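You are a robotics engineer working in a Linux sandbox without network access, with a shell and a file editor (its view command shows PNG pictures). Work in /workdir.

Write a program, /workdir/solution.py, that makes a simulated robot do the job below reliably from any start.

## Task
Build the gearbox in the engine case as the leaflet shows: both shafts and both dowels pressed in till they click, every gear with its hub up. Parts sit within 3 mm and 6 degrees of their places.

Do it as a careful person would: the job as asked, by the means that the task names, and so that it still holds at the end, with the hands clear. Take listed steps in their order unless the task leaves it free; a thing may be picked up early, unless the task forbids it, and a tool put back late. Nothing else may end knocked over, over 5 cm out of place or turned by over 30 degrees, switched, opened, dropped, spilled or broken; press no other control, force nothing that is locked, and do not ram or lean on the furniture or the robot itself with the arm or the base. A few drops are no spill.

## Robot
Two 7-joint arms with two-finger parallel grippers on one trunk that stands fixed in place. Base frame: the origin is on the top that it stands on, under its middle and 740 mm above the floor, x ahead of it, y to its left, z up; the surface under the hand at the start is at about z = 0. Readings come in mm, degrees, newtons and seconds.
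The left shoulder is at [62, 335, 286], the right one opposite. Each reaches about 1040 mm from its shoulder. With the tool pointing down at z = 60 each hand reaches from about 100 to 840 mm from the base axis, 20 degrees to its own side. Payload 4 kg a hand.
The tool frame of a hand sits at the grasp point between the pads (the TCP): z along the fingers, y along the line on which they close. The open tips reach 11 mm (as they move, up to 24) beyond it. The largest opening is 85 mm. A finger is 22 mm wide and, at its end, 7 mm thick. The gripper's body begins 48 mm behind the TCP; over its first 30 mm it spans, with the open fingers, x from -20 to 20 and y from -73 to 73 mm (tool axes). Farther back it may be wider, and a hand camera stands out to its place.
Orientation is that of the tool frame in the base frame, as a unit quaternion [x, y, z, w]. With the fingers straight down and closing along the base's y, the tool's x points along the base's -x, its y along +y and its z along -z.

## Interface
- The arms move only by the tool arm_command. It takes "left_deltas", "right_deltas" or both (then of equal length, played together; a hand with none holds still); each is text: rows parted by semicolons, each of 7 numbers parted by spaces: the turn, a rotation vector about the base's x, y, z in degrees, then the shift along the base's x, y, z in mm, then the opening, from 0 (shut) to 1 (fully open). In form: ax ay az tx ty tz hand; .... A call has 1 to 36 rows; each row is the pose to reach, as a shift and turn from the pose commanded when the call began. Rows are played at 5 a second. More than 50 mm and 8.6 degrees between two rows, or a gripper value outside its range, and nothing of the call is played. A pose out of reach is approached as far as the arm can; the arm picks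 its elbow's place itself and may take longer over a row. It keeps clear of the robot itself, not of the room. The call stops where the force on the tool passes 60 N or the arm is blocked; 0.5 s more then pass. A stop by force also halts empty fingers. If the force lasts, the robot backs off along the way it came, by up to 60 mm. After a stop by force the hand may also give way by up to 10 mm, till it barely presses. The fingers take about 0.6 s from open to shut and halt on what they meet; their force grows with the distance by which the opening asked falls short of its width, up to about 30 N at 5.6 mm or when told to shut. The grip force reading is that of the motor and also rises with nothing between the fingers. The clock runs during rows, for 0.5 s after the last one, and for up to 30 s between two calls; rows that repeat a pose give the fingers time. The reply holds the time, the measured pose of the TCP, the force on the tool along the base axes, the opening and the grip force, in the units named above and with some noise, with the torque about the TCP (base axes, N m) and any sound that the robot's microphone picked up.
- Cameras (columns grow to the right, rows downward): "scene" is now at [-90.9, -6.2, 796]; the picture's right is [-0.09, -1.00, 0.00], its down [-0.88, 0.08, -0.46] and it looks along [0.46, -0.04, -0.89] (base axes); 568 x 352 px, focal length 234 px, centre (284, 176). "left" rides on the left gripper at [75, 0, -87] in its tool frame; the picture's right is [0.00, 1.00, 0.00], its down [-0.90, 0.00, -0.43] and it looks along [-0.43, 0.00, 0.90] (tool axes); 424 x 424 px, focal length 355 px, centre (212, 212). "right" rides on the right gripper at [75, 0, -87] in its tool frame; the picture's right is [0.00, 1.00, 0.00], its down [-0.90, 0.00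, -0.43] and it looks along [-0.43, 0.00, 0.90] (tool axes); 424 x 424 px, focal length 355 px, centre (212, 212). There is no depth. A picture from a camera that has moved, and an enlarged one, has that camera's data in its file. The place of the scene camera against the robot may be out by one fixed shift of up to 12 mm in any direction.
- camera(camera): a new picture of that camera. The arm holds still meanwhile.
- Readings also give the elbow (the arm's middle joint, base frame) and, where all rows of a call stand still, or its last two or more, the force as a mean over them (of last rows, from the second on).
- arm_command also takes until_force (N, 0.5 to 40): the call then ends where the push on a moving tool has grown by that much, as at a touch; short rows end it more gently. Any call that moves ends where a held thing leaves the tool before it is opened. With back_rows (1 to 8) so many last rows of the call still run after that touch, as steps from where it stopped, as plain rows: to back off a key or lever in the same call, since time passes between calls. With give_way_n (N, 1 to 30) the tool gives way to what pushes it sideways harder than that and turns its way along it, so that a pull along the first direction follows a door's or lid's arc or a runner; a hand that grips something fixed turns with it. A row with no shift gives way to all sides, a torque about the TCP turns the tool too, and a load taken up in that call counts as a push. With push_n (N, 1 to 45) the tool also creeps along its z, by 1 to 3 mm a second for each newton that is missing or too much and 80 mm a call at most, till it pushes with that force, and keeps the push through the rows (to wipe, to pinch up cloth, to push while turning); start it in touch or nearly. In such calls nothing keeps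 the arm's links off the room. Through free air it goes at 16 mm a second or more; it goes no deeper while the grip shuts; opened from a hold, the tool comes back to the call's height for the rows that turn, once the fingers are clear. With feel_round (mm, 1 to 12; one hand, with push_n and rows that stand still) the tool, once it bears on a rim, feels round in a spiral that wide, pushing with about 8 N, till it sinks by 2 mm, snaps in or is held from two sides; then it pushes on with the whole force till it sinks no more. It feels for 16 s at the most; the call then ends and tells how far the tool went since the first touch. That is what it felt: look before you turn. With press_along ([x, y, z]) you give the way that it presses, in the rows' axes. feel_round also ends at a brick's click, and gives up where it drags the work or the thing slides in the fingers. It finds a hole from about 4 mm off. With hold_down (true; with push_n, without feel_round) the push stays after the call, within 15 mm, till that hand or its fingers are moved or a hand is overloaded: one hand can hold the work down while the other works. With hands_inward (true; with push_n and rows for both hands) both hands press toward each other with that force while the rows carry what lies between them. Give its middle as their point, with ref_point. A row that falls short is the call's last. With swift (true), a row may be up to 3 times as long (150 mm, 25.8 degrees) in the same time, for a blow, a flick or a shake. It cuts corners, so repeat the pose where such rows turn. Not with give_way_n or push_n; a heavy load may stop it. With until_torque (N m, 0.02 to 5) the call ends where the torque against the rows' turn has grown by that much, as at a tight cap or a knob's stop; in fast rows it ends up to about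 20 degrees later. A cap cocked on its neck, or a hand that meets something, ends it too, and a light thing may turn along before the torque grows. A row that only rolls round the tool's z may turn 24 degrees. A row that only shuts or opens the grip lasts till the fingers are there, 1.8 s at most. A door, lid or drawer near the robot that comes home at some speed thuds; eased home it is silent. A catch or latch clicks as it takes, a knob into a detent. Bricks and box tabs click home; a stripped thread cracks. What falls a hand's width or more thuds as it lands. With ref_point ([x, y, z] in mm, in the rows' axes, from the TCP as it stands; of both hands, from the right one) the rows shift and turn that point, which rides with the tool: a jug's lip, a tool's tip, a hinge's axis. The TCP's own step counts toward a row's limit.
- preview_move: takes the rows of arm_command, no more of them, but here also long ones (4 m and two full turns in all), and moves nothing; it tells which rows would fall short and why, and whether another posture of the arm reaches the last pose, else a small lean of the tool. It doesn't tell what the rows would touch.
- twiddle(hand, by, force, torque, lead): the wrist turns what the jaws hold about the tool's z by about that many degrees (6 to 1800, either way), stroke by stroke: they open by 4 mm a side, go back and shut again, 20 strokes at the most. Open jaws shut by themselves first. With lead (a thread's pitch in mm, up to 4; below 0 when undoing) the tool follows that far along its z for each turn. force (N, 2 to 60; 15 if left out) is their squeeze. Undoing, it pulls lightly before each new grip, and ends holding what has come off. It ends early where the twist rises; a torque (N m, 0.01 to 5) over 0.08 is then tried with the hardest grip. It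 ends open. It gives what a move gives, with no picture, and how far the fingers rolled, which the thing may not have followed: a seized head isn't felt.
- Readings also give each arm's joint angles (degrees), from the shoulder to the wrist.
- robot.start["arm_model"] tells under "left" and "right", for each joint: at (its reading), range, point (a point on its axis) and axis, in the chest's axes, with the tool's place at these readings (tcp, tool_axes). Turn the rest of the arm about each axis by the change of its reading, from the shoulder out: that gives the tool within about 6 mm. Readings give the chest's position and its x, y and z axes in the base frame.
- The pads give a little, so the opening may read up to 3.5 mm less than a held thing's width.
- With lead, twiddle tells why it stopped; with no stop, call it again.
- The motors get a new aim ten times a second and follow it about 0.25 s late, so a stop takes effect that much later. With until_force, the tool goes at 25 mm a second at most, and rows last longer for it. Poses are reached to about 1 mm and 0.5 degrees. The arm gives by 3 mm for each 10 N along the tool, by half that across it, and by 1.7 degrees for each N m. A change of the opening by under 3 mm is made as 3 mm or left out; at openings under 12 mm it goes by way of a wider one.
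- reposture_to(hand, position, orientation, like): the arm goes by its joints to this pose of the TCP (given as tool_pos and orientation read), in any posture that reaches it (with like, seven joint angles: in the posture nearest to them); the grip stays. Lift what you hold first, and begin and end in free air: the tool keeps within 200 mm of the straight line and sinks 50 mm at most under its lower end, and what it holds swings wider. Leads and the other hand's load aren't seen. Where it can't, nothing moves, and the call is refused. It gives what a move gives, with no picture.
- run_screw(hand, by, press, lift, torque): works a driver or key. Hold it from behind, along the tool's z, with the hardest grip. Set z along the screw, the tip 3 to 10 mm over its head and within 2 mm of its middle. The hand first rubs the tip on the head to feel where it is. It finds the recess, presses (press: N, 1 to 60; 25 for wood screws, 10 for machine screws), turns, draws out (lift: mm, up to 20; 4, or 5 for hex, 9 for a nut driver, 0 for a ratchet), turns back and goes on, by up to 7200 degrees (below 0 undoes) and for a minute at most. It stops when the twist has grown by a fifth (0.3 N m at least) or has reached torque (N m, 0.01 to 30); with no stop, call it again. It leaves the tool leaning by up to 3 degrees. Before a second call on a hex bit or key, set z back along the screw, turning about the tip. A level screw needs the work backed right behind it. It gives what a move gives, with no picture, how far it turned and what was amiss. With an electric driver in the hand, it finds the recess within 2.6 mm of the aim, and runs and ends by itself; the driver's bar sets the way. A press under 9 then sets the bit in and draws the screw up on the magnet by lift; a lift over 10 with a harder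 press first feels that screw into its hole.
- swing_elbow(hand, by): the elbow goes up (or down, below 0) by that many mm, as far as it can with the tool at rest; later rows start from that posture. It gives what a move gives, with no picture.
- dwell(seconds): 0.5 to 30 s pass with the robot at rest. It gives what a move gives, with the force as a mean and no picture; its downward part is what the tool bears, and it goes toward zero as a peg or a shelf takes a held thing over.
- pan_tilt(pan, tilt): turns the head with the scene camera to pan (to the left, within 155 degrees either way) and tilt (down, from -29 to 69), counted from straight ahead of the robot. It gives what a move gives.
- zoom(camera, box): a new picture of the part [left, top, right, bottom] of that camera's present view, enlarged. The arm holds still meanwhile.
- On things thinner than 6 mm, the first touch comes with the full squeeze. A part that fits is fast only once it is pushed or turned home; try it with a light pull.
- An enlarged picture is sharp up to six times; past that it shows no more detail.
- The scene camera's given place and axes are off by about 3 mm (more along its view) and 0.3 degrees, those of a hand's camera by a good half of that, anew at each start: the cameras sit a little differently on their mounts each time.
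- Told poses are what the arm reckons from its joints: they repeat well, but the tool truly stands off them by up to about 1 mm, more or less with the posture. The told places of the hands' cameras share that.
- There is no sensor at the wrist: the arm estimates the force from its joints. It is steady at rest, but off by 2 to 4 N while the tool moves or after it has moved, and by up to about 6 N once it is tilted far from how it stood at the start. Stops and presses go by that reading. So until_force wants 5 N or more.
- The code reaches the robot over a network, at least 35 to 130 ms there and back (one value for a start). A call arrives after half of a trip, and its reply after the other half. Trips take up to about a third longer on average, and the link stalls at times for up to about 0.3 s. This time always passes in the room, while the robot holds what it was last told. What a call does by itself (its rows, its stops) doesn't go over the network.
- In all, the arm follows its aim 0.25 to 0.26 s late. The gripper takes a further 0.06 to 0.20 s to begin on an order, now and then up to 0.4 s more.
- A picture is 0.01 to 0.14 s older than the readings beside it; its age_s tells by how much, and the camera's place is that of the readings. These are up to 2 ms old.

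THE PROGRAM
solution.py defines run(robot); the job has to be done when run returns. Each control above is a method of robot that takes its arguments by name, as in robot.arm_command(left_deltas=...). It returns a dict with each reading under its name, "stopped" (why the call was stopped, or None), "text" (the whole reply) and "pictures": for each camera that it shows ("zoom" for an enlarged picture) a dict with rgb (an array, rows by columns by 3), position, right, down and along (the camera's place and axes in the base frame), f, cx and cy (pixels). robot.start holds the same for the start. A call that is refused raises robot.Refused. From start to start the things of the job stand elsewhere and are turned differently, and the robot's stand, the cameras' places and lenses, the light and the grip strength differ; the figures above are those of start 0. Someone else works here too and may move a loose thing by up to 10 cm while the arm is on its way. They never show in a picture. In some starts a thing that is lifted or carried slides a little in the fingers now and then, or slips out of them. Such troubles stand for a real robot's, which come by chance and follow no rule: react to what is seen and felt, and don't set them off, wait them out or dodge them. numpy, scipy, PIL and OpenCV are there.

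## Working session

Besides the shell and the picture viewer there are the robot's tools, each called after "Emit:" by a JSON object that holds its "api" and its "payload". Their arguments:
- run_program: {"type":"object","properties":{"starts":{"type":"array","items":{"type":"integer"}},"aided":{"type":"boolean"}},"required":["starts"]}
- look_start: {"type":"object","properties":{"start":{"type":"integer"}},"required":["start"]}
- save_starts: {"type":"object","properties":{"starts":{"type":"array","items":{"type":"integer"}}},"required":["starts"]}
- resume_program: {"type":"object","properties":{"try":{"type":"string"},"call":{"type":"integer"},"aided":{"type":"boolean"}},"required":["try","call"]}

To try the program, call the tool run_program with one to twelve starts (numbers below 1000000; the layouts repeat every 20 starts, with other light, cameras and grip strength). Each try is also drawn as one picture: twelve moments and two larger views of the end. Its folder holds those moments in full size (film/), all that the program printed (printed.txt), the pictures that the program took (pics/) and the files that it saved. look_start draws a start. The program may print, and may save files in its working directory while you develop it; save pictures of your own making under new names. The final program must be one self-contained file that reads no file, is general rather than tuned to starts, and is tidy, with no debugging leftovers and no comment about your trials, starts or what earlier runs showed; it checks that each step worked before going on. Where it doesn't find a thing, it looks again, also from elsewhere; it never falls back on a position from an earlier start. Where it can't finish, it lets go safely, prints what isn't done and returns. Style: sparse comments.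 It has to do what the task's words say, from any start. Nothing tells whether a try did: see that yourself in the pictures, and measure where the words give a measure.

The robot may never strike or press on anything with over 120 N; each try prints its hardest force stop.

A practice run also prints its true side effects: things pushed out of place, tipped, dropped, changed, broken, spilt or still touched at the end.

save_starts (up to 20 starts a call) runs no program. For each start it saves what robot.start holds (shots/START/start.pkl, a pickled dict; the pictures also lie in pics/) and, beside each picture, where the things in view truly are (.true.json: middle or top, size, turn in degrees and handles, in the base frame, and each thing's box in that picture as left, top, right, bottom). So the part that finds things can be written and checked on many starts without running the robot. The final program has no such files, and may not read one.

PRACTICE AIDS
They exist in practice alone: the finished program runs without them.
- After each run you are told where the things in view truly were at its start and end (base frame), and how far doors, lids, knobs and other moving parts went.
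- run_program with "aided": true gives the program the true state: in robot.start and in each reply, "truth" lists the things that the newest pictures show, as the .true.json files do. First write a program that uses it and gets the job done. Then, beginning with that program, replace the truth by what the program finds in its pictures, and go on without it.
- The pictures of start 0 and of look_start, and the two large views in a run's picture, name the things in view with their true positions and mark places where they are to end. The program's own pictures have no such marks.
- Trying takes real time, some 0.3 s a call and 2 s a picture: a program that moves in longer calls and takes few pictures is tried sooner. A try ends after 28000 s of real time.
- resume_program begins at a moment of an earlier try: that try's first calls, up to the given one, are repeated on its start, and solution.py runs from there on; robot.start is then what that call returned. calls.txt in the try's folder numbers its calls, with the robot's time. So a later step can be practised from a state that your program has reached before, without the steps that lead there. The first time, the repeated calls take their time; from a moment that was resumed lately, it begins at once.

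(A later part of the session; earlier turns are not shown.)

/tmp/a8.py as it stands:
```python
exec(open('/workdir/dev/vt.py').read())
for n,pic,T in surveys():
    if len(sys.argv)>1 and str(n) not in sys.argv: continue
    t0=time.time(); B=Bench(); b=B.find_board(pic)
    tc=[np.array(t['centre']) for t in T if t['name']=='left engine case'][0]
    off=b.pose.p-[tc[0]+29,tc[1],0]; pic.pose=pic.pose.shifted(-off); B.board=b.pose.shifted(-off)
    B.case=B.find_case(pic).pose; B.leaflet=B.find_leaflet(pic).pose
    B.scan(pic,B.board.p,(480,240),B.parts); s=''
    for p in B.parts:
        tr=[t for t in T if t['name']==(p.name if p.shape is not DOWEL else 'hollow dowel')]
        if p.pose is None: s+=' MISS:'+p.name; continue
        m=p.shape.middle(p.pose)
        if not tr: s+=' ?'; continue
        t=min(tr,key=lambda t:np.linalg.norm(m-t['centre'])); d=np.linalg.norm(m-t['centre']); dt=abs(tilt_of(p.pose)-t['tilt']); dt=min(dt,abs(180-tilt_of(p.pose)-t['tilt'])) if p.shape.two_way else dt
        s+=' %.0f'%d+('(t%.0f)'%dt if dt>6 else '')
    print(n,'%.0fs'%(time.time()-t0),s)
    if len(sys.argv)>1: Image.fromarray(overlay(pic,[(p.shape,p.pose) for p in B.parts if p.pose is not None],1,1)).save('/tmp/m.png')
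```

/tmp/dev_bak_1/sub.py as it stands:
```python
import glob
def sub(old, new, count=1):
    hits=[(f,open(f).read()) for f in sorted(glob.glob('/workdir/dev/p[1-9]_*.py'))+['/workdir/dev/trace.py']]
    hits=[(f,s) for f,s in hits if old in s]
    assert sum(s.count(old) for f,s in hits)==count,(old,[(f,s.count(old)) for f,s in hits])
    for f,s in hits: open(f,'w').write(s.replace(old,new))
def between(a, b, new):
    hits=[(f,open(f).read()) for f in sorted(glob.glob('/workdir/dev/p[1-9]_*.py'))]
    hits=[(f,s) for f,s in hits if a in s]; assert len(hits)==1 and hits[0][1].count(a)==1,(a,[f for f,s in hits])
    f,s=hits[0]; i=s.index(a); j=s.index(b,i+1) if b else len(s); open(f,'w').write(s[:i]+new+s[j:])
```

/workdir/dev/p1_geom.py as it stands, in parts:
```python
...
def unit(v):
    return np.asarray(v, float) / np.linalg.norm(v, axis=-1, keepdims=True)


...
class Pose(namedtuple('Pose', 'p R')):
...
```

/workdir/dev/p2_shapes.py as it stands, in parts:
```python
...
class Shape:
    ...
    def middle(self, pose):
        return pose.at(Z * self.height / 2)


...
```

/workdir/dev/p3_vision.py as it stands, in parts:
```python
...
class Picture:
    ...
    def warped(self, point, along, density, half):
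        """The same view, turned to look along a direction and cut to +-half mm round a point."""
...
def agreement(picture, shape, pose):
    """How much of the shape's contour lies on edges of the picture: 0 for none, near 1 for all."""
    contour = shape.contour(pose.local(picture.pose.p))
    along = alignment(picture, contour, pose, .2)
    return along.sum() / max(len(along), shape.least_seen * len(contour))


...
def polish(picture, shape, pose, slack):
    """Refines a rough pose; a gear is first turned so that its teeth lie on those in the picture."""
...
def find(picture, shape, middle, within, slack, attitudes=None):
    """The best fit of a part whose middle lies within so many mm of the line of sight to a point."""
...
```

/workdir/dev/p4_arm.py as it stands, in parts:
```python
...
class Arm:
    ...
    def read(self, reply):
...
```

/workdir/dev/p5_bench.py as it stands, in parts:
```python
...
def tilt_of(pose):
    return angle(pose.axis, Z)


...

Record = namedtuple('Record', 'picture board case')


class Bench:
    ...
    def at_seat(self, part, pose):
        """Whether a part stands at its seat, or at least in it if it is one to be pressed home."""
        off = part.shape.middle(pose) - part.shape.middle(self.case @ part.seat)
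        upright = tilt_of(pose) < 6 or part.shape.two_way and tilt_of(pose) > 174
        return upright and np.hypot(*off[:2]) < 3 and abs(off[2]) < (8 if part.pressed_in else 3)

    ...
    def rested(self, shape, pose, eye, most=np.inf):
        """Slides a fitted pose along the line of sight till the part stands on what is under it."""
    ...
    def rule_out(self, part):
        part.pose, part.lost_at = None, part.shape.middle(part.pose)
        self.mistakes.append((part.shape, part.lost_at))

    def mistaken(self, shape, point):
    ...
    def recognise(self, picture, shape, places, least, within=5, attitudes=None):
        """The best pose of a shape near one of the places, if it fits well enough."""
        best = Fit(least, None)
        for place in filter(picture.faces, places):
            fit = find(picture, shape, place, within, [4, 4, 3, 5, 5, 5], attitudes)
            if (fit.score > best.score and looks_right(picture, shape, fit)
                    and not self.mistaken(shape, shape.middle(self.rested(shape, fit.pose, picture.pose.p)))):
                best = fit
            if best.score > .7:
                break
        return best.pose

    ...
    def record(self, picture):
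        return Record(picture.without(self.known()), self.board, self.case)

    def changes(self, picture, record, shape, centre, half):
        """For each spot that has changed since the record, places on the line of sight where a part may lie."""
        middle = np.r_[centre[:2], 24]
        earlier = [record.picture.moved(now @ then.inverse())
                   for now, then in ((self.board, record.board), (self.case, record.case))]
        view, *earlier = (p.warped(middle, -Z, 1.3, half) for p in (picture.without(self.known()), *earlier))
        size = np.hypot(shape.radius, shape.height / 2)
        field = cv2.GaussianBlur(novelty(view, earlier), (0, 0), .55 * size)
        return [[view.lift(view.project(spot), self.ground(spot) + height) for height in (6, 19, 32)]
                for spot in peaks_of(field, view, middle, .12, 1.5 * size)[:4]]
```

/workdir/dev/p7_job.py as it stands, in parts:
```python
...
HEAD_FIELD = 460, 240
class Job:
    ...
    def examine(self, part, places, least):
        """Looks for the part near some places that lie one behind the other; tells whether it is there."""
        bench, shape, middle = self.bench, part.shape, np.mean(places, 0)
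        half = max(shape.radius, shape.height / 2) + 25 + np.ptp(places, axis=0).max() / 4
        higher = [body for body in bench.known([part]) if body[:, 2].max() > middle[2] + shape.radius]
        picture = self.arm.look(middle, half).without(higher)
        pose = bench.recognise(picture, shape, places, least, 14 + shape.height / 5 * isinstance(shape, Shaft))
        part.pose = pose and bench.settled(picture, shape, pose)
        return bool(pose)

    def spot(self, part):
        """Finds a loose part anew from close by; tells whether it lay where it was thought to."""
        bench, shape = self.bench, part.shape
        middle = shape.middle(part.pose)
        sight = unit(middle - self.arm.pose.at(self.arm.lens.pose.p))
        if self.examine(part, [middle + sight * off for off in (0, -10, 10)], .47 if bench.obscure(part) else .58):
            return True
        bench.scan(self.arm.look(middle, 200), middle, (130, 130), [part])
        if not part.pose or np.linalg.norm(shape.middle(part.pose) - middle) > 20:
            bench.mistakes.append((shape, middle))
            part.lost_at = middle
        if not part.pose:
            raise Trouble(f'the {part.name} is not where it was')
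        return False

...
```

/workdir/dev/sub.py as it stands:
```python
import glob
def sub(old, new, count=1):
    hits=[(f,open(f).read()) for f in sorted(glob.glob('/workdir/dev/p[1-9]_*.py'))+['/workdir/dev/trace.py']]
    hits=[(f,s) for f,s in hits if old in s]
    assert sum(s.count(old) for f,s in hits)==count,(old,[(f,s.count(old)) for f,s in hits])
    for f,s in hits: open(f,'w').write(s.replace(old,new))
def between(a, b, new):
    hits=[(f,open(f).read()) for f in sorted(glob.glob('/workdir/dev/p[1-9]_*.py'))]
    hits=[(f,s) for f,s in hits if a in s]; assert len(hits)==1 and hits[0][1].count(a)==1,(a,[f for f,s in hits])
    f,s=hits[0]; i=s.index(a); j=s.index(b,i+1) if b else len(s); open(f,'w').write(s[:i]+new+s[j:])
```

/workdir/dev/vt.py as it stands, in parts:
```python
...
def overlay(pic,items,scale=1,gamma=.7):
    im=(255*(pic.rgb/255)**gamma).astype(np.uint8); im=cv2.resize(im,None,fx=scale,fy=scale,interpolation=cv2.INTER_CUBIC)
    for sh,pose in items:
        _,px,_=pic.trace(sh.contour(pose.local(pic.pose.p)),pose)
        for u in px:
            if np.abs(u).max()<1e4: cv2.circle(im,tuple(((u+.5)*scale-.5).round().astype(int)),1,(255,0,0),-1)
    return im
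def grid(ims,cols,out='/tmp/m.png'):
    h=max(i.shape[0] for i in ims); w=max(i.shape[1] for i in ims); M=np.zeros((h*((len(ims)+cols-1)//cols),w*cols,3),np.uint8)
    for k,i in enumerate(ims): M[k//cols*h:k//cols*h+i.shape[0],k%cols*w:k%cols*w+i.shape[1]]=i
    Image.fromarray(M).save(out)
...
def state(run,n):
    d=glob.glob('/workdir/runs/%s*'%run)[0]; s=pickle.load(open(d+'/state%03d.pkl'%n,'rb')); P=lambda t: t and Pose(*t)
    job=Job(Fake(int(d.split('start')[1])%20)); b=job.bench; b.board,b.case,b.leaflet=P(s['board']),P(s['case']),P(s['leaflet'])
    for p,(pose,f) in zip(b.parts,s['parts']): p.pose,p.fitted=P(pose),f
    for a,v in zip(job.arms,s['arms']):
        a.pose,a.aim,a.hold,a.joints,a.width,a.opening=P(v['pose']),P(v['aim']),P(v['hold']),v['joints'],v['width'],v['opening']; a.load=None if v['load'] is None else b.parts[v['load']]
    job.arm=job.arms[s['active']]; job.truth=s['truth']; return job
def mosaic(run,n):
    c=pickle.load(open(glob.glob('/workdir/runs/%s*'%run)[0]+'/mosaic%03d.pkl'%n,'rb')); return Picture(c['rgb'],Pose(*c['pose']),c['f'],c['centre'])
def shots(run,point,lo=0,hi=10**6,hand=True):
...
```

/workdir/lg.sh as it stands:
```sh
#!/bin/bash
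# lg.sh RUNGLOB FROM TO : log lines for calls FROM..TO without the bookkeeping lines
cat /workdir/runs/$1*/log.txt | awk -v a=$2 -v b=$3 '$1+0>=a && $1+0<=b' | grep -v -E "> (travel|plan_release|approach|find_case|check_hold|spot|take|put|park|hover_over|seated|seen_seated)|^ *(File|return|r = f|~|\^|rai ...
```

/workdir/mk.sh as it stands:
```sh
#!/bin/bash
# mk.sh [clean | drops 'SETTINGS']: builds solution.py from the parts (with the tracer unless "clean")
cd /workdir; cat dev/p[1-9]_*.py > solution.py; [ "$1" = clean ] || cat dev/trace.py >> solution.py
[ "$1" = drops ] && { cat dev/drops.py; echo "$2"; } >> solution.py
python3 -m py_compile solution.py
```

```bash
cd /workdir; ./lg.sh 026_start63 218 260 190; echo; ./lg.sh 026_start68 208 232 190
```

```text
218 361.0 . arm l [ 268. -363.7 57.9] az-60 t19.8 F [-0.6 1.6 -0.4] w 38.0 
219 361.0 ~ polish 0.93 [ 272.4 -372.2 17.6] moved [-0.2 -0. 0.1] tilt 0.0
220 362.7 . arm l {'uf': 8} [ 271.3 -369.7 39.6] az-60 t19.8 F [0.2 2.1 0.7] w 38.0 
221 363.9 . arm l [ 271.2 -370.2 39.8] az-60 t19.8 F [0.3 2.7 0.3] w 24.1 
222 365.6 . arm l [ 271.6 -369.7 79.7] az-60 t19.8 F [ 1.2 2.5 -1. ] w 24.1 
222 365.6 = fit 1.5 [ 275.5 -101.1 126.5] open 36
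223 367.3 . arm l [ 271. -369.7 170.2] az-60 t20.1 F [0.7 1.2 0.1] w 24.1 
224 370.6 . rep l [ 275.9 -100.8 171.9] az-45 t19.6 F [0.6 1.5 0. ] w 24.1 
225 371.6 . arm l [ 275.5 -100.9 171.3] az-45 t19.6 F [ 0.7 1.5 -0.5] w 24.1 
226 371.6 ~ refine 0.76 [276.9 -60.7 25.8] moved [-0.2 0.3 -0. ] tilt 0.1
227 371.6 ~ polish 0.96 [-4.8 -0.1 20.3] moved [ 0.6 -0.1 -1.4] tilt 157.9
227 371.6 = True TRUE [276.0, -103.0, 149.0] t0 err [1.2 0.5 1.6]
227 371.6 = fit 1.6 [ 274.6 -100.3 127.7] open 36
227 371.6 > slide_on bronze bush
228 372.8 . arm l [ 274.6 -100. 161.8] az-45 t22.2 F [-0.3 0.8 -0.8] w 24.1 
229 375.2 . arm l {'uf': 8} [ 274.1 -100.5 127.9] az-45 t22.1 F [0.1 2. 1.4] w 23.7 
230 376.4 . arm l [ 274.4 -100.4 127.8] az-45 t22.2 F [0.8 1.5 1.6] w 36.0 
231 377.7 . arm l [ 275.1 -100. 170. ] az-45 t22.1 F [-0.4 0.5 -1.2] w 36.0 
232 377.7 ~ polish 0.82 [ 277.1 -102.6 108.2] moved [ 0.1 -0.1 4. ] tilt 0.2
232 377.7 = False TRUE [276.0, -103.0, 105.0] t0 err [ 0.9 0.5 -0.8]
233 378.9 . arm l [ 274.3 -100.1 180.1] az-45 t22.1 F [1.1 0.5 0. ] w 36.0 
234 382.3 . rep l [ 262.4 -102.1 309.2] az-0 t0.2 F [ 1. 1.5 -0.3] w 36.0 
235 383.3 . arm l [ 262.3 -102.1 308.9] az-0 t0.2 F [ 1. 1.5 -0.3] w 36.0 
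236 383.3 ~ refine 0.80 [276.5 -59.8 26.6] moved [-0.4 0.9 0.8] tilt 0.1
237 383.3 ~ polish 0.90 [ 277.4 -101.5 109.5] moved [0.7 0.1 4.5] tilt 1.5
237 383.3 = False TRUE [276.0, -103.0, 105.0] t0 err [0.7 1.4 0.1]
237 383.3 TROUBLE the bronze bush is not at its seat
237 383.3 > recover bronze bush
238 384.9 . arm l [ 262.3 -102.1 308.9] az-0 t0.2 F [ 1. 1.5 -0.4] w 46.0 
239 384.9 ~ polish 0.92 [ 277.5 -101.5 109.5] moved [0.7 0.2 4.4] tilt 1.5
239 384.9 = False TRUE [276.0, -103.0, 105.0] t0 err [0.7 1.4 0.1]
240 386.1 . arm l [ 262. -101.9 309.4] az-0 t0.2 F [ 1.7 1.2 -0.3] w 46.0 
241 386.1 ~ refine 0.81 [276.6 -59.8 27.1] moved [0.1 0. 0.5] tilt 0.1
242 386.1 ~ polish 0.85 [ 277.6 -101.6 109.9] moved [0.7 0.1 4.4] tilt 1.4
242 386.1 = False TRUE [276.0, -103.0, 105.0] t0 err [0.9 1.4 0.5]
242 386.1 > survey 
243 390.4 . rep l [259.6 320.7 199.6] az-0 t0.3 F [ 2.1 1.6 -0.2] w 46.0 
244 393.7 . rep l [149.6 474.8 280.1] az20 t0.1 F [1.6 0.7 0.1] w 46.0 
245 394.7 . arm l [149.7 474.7 280.1] az20 t0.1 F [1.6 0.7 0.1] w 46.0 
252 395.8 bronze bush (array([ 378.3, -206.3, 42. ]), 91)
252 395.8 first dowel (array([ 429.2, -158.1, 17.1]), 91)
252 395.8 second dowel (array([363.6, 107.3, 17.2]), 89)
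252 395.8 case [275.7 -64. 14. ] scene [-3.4 -1. -6.7] lens [array([ 74.3, 0.4, -88.6]), array([ 75.6, 3.5, -88.6])]
252 395.8 > advance bronze bush
253 403.5 . rep l [463.6 225.7 245.2] az-44 t29.5 F [-0.5 2.5 -0.8] w 46.0 
254 406.4 . rep l [ 374.6 -175.5 113.2] az-83 t36.1 F [ 0.7 2.5 -1.2] w 46.0 
255 407.6 . arm l [ 374.8 -175.5 114.4] az-83 t36.2 F [ 0.1 1.7 -1.9] w 58.0 
255 407.6 > examine bronze bush
256 407.6 ~ find 0.46 [ 378.4 -215.3 40.6] moved [ 0.2 -9. -1.4] tilt 91.3
256 407.6 ~ find 0.40 [ 378.1 -214.7 45.8] moved [-0. -9.6 -6.1] tilt 93.7
256 407.6 ~ find 0.46 [ 378.6 -215.8 36.1] moved [ 0.2 -8.3 4. ] tilt 90.3
256 407.6 = False 
257 407.6 ~ find 0.46 [ 393.7 -298.3 4.5] moved [ 4.7 -1.2 -11.5] tilt 23.5
257 407.6 ~ find 0.35 [ 399.3 -215.7 16.3] moved [-0.5 -1. 0.3] tilt 20.5
257 407.6 ~ find 0.35 [ 390.7 -216.5 7.8] moved [ 4.7 -0.2 -8.2] tilt 41.2
257 407.6 ~ find 0.33 [ 385.8 -233.5 12.6] moved [-0.9 -2.5 -3.4] tilt 39.8
257 407.6 ~ find 0.28 [ 303.1 -274.1 10.3] moved [-1.4 -1.7 -5.7] tilt 35.1
257 407.6 ~ find 0.38 [ 360.1 -157.7 13.5] moved [ 7.2 0.9 -2.5] tilt 91.3
257 407.6 ~ find 0.47 [ 393.5 -299.7 1.9] moved [ 3. -3.4 -14.1] tilt 22.0
257 407.6 ~ find 0.33 [ 385.9 -233.7 11.9] moved [-5.5 0.3 -4.1] tilt 39.7
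257 407.6 ~ find 0.38 [ 360.1 -157.8 14.3] moved [ 1.1 5.5 -1.7] tilt 91.3
257 407.6 ~ find 0.34 [ 399.1 -215.7 16.6] moved [ -6.8 -13.2 0.6] tilt 20.6
257 407.6 ~ find 0.28 [ 300.2 -331. 18. ] moved [-1.9 -9.3 2. ] tilt 89.7
257 407.6 ~ find 0.43 [ 394.2 -312. -2.7] moved [ -2.5 19. -18.7] tilt 79.6
257 407.6 ~ find 0.28 [ 424.6 -247.4 14.7] moved [-13.6 -5. -1.3] tilt 102.9
257 407.6 ~ find 0.41 [ 378.5 -216.9 26.8] moved [ 7.2 -11.4 10.8] tilt 90.1
257 407.6 TROUBLE the bronze bush is not where it was
257 407.6 > recover bronze bush
258 412.8 . arm l [ 374.8 -175.5 114.3] az-83 t36.2 F [ 0.1 1.7 -1.8] w 68.0 
258 412.8 > survey 
259 415.9 . rep l [466. 229.1 245.9] az-44 t29.9 F [ 1.5 1.6 -0.1] w 68.0 
260 418.9 . rep l [149.6 474.9 280.2] az20 t0.2 F [1.3 0.3 1. ] w 68.0 

208 333.9 . arm l [ 271.7 -247.8 37.2] az255 t0.2 F [2.2 1.3 0.3] w 24.1 
209 335.4 . arm l [ 271.5 -247.8 76.8] az255 t0.2 F [-1. 0.9 0.4] w 24.1 
209 335.4 = fit 1.5 [275.6 -2.9 123.8] open 36
210 337.1 . arm l [ 271.8 -248.2 169.9] az255 t0.2 F [ 0.5 1.7 -0.3] w 24.1 
211 340.1 . rep l [275.9 -3. 170.6] az-60 t0.3 F [ 2. 0.8 -1.2] w 24.1 
212 341.0 . arm l [275.7 -2.9 169. ] az-60 t0.3 F [ 1.6 0.9 -0.7] w 24.1 
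213 341.0 ~ refine 0.76 [275.5 38.3 25.7] moved [-0.5 -0.4 -0. ] tilt 0.1
214 341.0 ~ polish 0.92 [-0.1 0. 19.5] moved [-0.3 0. -0.1] tilt 178.7
214 341.0 = True TRUE [276.0, -3.0, 150.0] t0 err [-0.2 0. -0.6]
214 341.0 = fit 1.5 [274.9 -3. 123.7] open 36
214 341.0 > slide_on bronze bush
215 342.2 . arm l [274.7 -2.9 160.8] az-60 t1.2 F [ 0.4 1. -0.9] w 24.1 
216 344.8 . arm l {'uf': 8} [274.8 -3. 124.9] az-60 t1.2 F [0.6 0.6 1.1] w 24.1 
217 346.0 . arm l [274.8 -3. 123.5] az-60 t1.2 F [ 1.3 0.5 -1.9] w 35.6 
218 347.3 . arm l [275.1 -3.3 169.2] az-60 t1.2 F [ 1.6 0.1 -0.1] w 35.6 
219 347.3 ~ polish 0.82 [275.5 -4.1 107.2] moved [ 0.3 -0.5 3.1] tilt 1.8
219 347.3 = False TRUE [275.0, -3.0, 105.0] t0 err [ 0.2 -0.6 -0.9]
220 351.4 . rep l [260.2 -3.4 308.1] az-0 t0.3 F [ 1.2 1.3 -1.1] w 35.6 
221 352.4 . arm l [260.2 -3.5 308.2] az-0 t0.3 F [ 1. 1.2 -1. ] w 35.6 
222 352.4 ~ refine 0.85 [274.8 38.1 26.5] moved [-0.7 -0.2 0.8] tilt 0.1
223 352.4 ~ polish 0.87 [275.7 -3.7 110.6] moved [0.9 0.1 5.7] tilt 1.8
223 352.4 = False TRUE [275.0, -3.0, 105.0] t0 err [-0.3 -0.8 -0.1]
223 352.4 TROUBLE the bronze bush is not at its seat
223 352.4 > recover bronze bush
224 353.7 . arm l [260.2 -3.5 308.2] az-0 t0.3 F [ 1.3 1.2 -1. ] w 45.7 
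225 353.7 ~ polish 0.87 [275.7 -3.7 110.7] moved [0.9 0.1 5.8] tilt 1.8
225 353.7 = False TRUE [275.0, -3.0, 105.0] t0 err [-0.3 -0.8 -0.1]
226 354.9 . arm l [260.1 -3.6 309. ] az-0 t0.3 F [ 1.2 1.3 -1. ] w 45.7 
227 354.9 ~ refine 0.85 [274.6 37.9 26.6] moved [-0.2 -0.2 0.2] tilt 0.2
228 354.9 ~ polish 0.98 [275.5 -3.8 110.4] moved [1. 0.2 5.4] tilt 1.8
228 354.9 = False TRUE [275.0, -3.0, 105.0] t0 err [-0.5 -1. 0. ]
228 354.9 > survey 
229 358.8 . rep l [259.6 319.9 200.1] az-0 t0.3 F [ 1.5 -0.4 -0.5] w 45.7 
230 362.1 . rep l [150. 474.6 280.2] az20 t0.2 F [ 0.5 -1.1 0.4] w 45.7 
231 363.1 . arm l [150.2 474.5 280. ] az20 t0.3 F [ 0.7 -1. 0.1] w 45.7 
```

```bash
cd /workdir; ./lg.sh 026_start67 36 85 200
```

```text
 36 73.9 ~ refine 0.85 [ 274.8 -111.5 27.5] moved [-0.1 0.9 0.5] tilt 0.0
 37 73.9 ~ polish 0.81 [-0.1 -0. 13.9] moved [ 0. -0. 0.] tilt 179.9
 37 73.9 = True TRUE [275.0, -112.0, 133.0] t0 err [-0.2 0. -0.5]
 37 73.9 = fit 0.0 [ 274.8 -111.4 89.4] open 29
 37 73.9 > press_in black main shaft
 38 76.4 . arm r {'uf': 8} [ 274.4 -111. 106.2] az105 t0.1 F [-0.5 0.3 -1.1] w 16.8 
 39 79.6 . arm r {'uf': 8} [ 275.1 -111. 90.2] az105 t0.2 F [-1.4 -1. 4.5] w 16.8 
 40 81.7 . arm r {'uf': 30} [ 274.9 -110.9 84. ] az105 t0.1 F [-2. -1.3 17.6] w 16.8 ['heard: snap']
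 41 82.5 . arm r [ 274.8 -111. 83.5] az105 t0.1 F [ 0.4 2. -3. ] w 16.8 
 42 83.6 . arm r [ 274.9 -110.9 84.7] az105 t0.1 F [-0.3 0. -1. ] w 29.3 
 43 85.5 . arm r [ 274.8 -112.1 202.3] az105 t0.2 F [ 0.7 0.4 -1.2] w 29.3 
 43 85.5 > press_home black main shaft
 43 85.5 > advance silver countershaft
 44 89.1 . rep r [ 388.2 -340.4 184.6] az15 t0.3 F [ 0.8 0.3 -0.7] w 29.3 
 45 90.5 . arm r [ 388.2 -340.3 184.5] az15 t0.3 F [ 0.8 0.4 -0.7] w 49.9 
 45 90.5 > examine silver countershaft
 46 90.5 ~ find 0.87 [ 391. -339.4 73.7] moved [2.6 1. 2.7] tilt 0.3
 46 90.5 ~ refine 0.87 [ 390.1 -339.7 71. ] moved [ 0. -0. 0.] tilt 0.0
 46 90.5 = True TRUE [390.0, -340.0, 71.0] t0 err [0.1 0.3 0. ]
 47 94.0 . arm r [ 390.2 -339.3 184.4] az15 t0.3 F [-0.1 -0.4 -1. ] w 29.9 
 47 94.0 = grasp 3.7 right [ 390.1 -339.7 84.5] w 16 open 30
 48 95.9 . arm r [ 389.8 -339.1 103.8] az15 t0.3 F [0.3 0.1 0.2] w 29.9 
 49 95.9 ~ polish 0.89 [ 390.5 -339.5 71.1] moved [0.4 0.1 0.1] tilt 0.1
 50 97.6 . arm r {'uf': 8} [ 390.4 -339.4 84.8] az15 t0.3 F [ 0.9 -0.6 -0.2] w 29.9 
 51 98.7 . arm r [ 390.4 -339.5 84.7] az15 t0.3 F [ 1.1 -0.8 0. ] w 16.8 
 52 100.4 . arm r [ 390.4 -339.3 124.7] az15 t0.3 F [-0.1 0.4 -2.9] w 16.8 
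 52 100.4 = fit 0.2 [ 275.1 -153.3 89.1] open 29
 53 101.4 . arm r [ 390.2 -339. 149.9] az15 t0.1 F [ 0.3 -0.4 -3.1] w 16.8 
 54 103.6 . rep r [ 316.2 -189.7 150.8] az70 t0.5 F [ 0.6 -1. -0.4] w 0.0 ['stopped : the held thing left the tool']
 54 103.6 TROUBLE the silver countershaft slipped out
 54 103.6 > recover silver countershaft
 55 104.8 . arm r [ 316.7 -190.1 150.7] az70 t0.5 F [0.8 0.8 0.7] w 9.9 
 56 104.8 ~ polish 0.21 [ 275.2 -153.3 73.8] moved [ 0.1 -0.1 -1.7] tilt 1.2
 56 104.8 = False TRUE [345.0, -228.0, 67.0] t0 err [-69.9 74.8 8.5]
 57 108.2 . rep r [ 307.1 -170.6 188.9] az125 t0.1 F [ 1.3 0.8 -0.7] w 9.9 
 58 111.5 . rep r [ 290.3 -153.3 230.3] az180 t0.1 F [ 0.3 -0.3 -0.2] w 9.9 
 59 112.4 . arm r [ 290.3 -153.3 230.2] az180 t0.1 F [ 0.4 -0.2 -0.3] w 9.9 
 60 112.4 ~ refine 0.85 [ 275.5 -112. 27. ] moved [ 0.7 -0.4 -0.5] tilt 0.0
 61 112.4 ~ polish 0.25 [ 275.4 -154.2 72.6] moved [-0.2 -0.5 -2.4] tilt 0.9
 61 112.4 = False TRUE [345.0, -228.0, 67.0] t0 err [-69.4 74.3 8. ]
 61 112.4 > survey 
 62 116.0 . rep r [ 288.3 -373.1 260.5] az80 t0.6 F [ 0.5 -0.3 -0.3] w 9.9 
 63 119.4 . rep r [ 149.7 -474.7 279.6] az-20 t0.2 F [ 0.3 0.2 -0.3] w 9.9 
 64 120.3 . arm r [ 149.9 -474.6 279.6] az-20 t0.2 F [ 0.4 0.2 -0.3] w 9.9 
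 71 121.4 > search silver countershaft
 72 126.2 . rep r [ 283.8 -394.9 259.4] az50 t0.2 F [ 0.2 -0.2 -1.5] w 9.9 
 73 128.7 . rep r [ 323.8 -202. 226.2] az120 t0.2 F [ 1.5 0.1 -1. ] w 9.9 
 74 130.2 . arm r [ 324.2 -202.5 226.3] az120 t0.3 F [ 0.6 0.2 -1.2] w 85.3 
 76 131.9 . arm r [ 288.6 -104.6 242.4] az135 t0.3 F [-0.1 0.6 -1.2] w 85.3 
 77 131.9 ~ refine 0.86 [ 274.9 -112.4 26.5] moved [-0.1 -0.1 -0.5] tilt 0.0
 78 134.0 . arm r [ 349.1 -239.6 225.6] az120 t0.3 F [0.4 0.5 0.3] w 85.3 
 80 136.1 . arm r [ 401.8 -360.8 226.4] az105 t0.3 F [-0.4 0.1 -0.9] w 85.3 
 82 137.7 . arm r [ 407.3 -292.4 226.4] az120 t0.3 F [ 0.3 0.1 -0.3] w 85.3 
 84 140.9 . rep r [224.3 227.6 208. ] az150 t20.0 F [-0.1 0.5 -2.4] w 85.3 
 85 141.9 . arm r [224.7 227. 208.5] az150 t20.1 F [ 0.1 0.4 -2.5] w 85.3 
```

```bash
cd /workdir; ls runs/026_start67 | tr '\n' ' '; cat > /tmp/e5.py <<'E'
exec(open('/workdir/dev/vt.py').read())
run='026_start67'; c=np.array([345,-228,67.]); m=mosaic(run,71); v=m.warped(c,unit(c-m.pose.p),2,95); ims=[overlay(v,[])]
for n,p in shots(run,c,60,135):
    v=p.warped(c,unit(c-p.pose.p),2,95); im=overlay(v,[]).copy(); cv2.putText(im,str(n),(3,14),0,.5,(255,255,0),1); ims.append(im)
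grid(ims[:8],4)
E
python3 /tmp/e5.py
```

```text
calls.txt film film.png fits.pkl log.txt mosaic019.pkl mosaic071.pkl o023_find_case.jpg o024_find_case.jpg o026_examine.jpg o029_take.jpg o036_find_case.jpg o037_check_hold.jpg o046_examine.jpg o049_take.jpg o056_seen_seated.jpg o060_find_case.jpg o061_seen_seated.jpg o077_find_case.jpg pics printed.txt solution.py state054.pkl state132.pkl 
```

View /tmp/m.png

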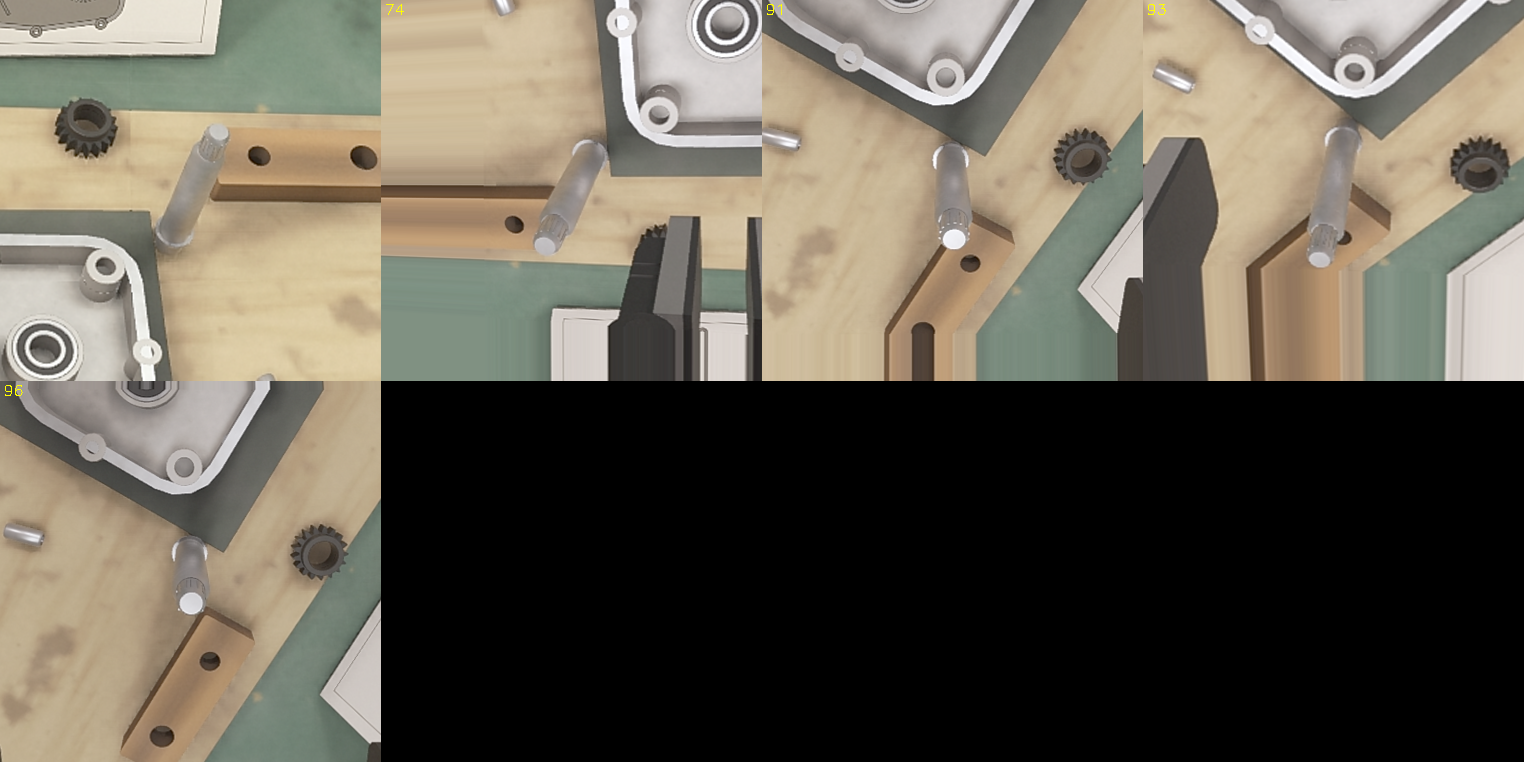

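```bash
cd /workdir; cat > /tmp/ed3.py <<'E'
exec(open('/workdir/dev/sub.py').read())
sub("abs(off[2]) < (8 if part.pressed_in else 3)","abs(off[2]) < 8")
sub("""        part.pose, part.lost_at = None, part.shape.middle(part.pose)
        self.mistakes.append((part.shape, part.lost_at))
""","""        self.mistakes.append((part.shape, part.shape.middle(part.pose)))
        part.pose = None
""")
sub("""            bench.mistakes.append((shape, middle))
            part.lost_at = middle
""","""            bench.mistakes.append((shape, middle))
            part.lost_at = middle if part.lost_at is None else part.lost_at
""")
sub("""        size = np.hypot(shape.radius, shape.height / 2)
        field""","""        size = np.hypot(shape.radius, min(shape.height / 2, 11))
        field""")
sub("for height in (6, 19, 32)]","for height in np.linspace(6, max(shape.height / 2, 32), 3)]")
sub("""        half = max(shape.radius, shape.height / 2) + 25 + np.ptp(places, axis=0).max() / 4
""","""        within = max(14, shape.height / 2 - 5)
        half = max(shape.radius, shape.height / 2) + 11 + within + np.ptp(places, axis=0).max() / 4
""")
sub("14 + shape.height / 5 * isinstance(shape, Shaft))","within)")
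E
python3 /tmp/ed3.py; cat > /tmp/e6.py <<'E'
exec(open('/workdir/dev/vt.py').read())
run='026_start67'; job=state(run,132); b=job.bench; m0=mosaic(run,19); m1=mosaic(run,71); m0.pose=m1.pose
part=b.parts[1]; part.pose=Pose(np.array([390,-340,16.]),np.eye(3)); b.parts[0].fitted=False; b.parts[0].pose=Pose(np.array([390,-280,16.]),np.eye(3))
rec=b.record(m0); b.parts[0].fitted=True; part.pose=None
for pl in b.changes(m1,rec,part.shape,b.board.p,HEAD_FIELD):
    t=time.time(); pose=b.recognise(m1,part.shape,pl,.4,50); print(np.array(pl).round(), pose and (part.shape.middle(pose),tilt_of(pose),agreement(m1,part.shape,pose)),time.time()-t)
    for n,p in shots(run,np.array([345,-228,67.]),60,135):
        pose=b.recognise(p,part.shape,pl,.4,50); print('   ',n,pose and (part.shape.middle(pose),tilt_of(pose),agreement(p,part.shape,pose)))
E
python3 /tmp/e6.py
```

```text
[[ 343. -228.   18.]
 [ 329. -221.   42.]
 [ 315. -214.   67.]] (array([ 360.29, -237.09,   40.08]), np.float64(2.0316059957237673), np.float64(0.8861270504626352)) 1.2626848220825195
    74 (array([ 349.75, -230.21,   42.94]), np.float64(4.599935392910701), np.float64(0.6286264221623998))
    91 (array([ 348.29, -233.11,   34.01]), np.float64(2.9658941841154878), np.float64(0.6025763431630071))
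    93 (array([ 344.97, -227.32,   62.49]), np.float64(0.35604833479212855), np.float64(0.8271428781962022))
    96 (array([ 342.39, -225.17,   73.88]), np.float64(0.2324062880205759), np.float64(0.6936188164696729))
[[ 396. -260.   36.]
 [ 380. -252.   60.]
 [ 364. -243.   85.]] (array([ 369.6 , -242.  ,   24.03]), np.float64(3.300862519872757), np.float64(0.8767245816630841)) 1.1681487560272217
    74 (array([ 348.63, -229.42,   49.6 ]), np.float64(2.736267541584676), np.float64(0.6039567794688111))
    91 (array([ 351.77, -237.9 ,   22.26]), np.float64(0.09663151439841845), np.float64(0.5892205957580159))
    93 (array([ 344.74, -226.82,   57.58]), np.float64(4.70450583632764), np.float64(0.6105702251629489))
    96 (array([ 345.58, -228.88,   58.12]), np.float64(0.42212086967610646), np.float64(0.8164941755703201))
[[ 363. -230.   18.]
 [ 349. -223.   42.]
 [ 334. -215.   67.]] (array([ 364.75, -239.44,   32.52]), np.float64(2.5329163224020728), np.float64(0.8838492958804569)) 1.2479138374328613
    74 (array([ 345.58, -227.76,   65.13]), np.float64(1.9333827724772161), np.float64(0.8021409109037301))
    91 (array([ 344.88, -227.96,   62.35]), np.float64(0.11939075509344439), np.float64(0.7811712733133366))
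    93 (array([ 345.52, -228.19,   61.09]), np.float64(0.6620922740925158), np.float64(0.8335982775557664))
    96 (array([ 345.16, -228.31,   60.97]), np.float64(0.2241427352849374), np.float64(0.8235435442913553))
[[ 386. -337.   36.]
 [ 370. -326.   60.]
 [ 355. -315.   85.]] (array([ 382.15, -289.3 ,   67.47]), np.float64(89.56733897428263), np.float64(0.5253816597398823)) 3.8622219562530518
    74 None
    91 None
    93 None
    96 (array([ 422.5 , -301.51,    4.75]), np.float64(85.2605768123037), np.float64(0.5274161512511099))
```

```bash
cd /workdir; cat > /tmp/ed4.py <<'E'
exec(open('/workdir/dev/sub.py').read())
sub("""            fit = find(picture, shape, place, within, [4, 4, 3, 5, 5, 5], attitudes)
""","""            fit = find(picture, shape, place, within, SLACK, attitudes)
            if isinstance(shape, Shaft):
                # So slender a thing tells little of how far away it is.
                fit = polish(picture, shape, self.rested(shape, fit.pose, picture.pose.p), SLACK)
""")
sub("Record = namedtuple('Record', 'picture board case')\n","Record = namedtuple('Record', 'picture board case')\nSLACK = 4, 4, 3, 5, 5, 5\n")
E
python3 /tmp/ed4.py; python3 /tmp/e6.py | head -12; python3 /tmp/a8.py 20 24 27;  ./mk.sh drops 'SEED=0; IN_CASE=.25; FLIP=0; DROP_CHANCE=dict(Gear=0, Tube=0, Dowel=0, Shaft=1)
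_build = Job.build
def _b(self):
    for a in self.arms: self.persist(a.wake)
    self.persist(self.survey)
    for part in self.bench.parts[:2]:
        for a in self.arms: a.clicked = False
        self.persist(lambda: self.advance(part), part, 20)
Job.build = _b'
```

```text
[[ 343. -228.   18.]
 [ 329. -221.   42.]
 [ 315. -214.   67.]] (array([ 342.97, -227.94,   68.62]), np.float64(0.7510458424694402), np.float64(0.877645841258092)) 1.3341519832611084
    74 (array([ 341.99, -225.68,   62.51]), np.float64(5.05928019856101), np.float64(0.5878750081620915))
    91 (array([ 343.54, -225.66,   58.38]), np.float64(5.072103886578487), np.float64(0.5948520911625543))
    93 (array([ 343.38, -224.77,   66.23]), np.float64(0.4125438622934834), np.float64(0.8291835248141974))
    96 (array([ 344.48, -227.27,   66.33]), np.float64(0.2145305274436448), np.float64(0.8176811059254332))
[[ 396. -260.   36.]
 [ 380. -252.   60.]
 [ 364. -243.   85.]] (array([ 342.66, -227.78,   68.99]), np.float64(0.8345715414875677), np.float64(0.8760166419421539)) 1.3349144458770752
    74 (array([ 342.47, -225.96,   61.54]), np.float64(4.904347239745953), np.float64(0.5867470068950554))
    91 (array([ 343.53, -226.02,   57.82]), np.float64(4.9246282703084105), np.float64(0.5784267971166839))
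20 7s  1 2 1 1 0 1 1 0 1 2 0 2
24 7s  2 3 3 3 1 2 3 2 1 3 1 3
27 12s  1 1 1 1 1 1 1 1 1 1 1 1
```

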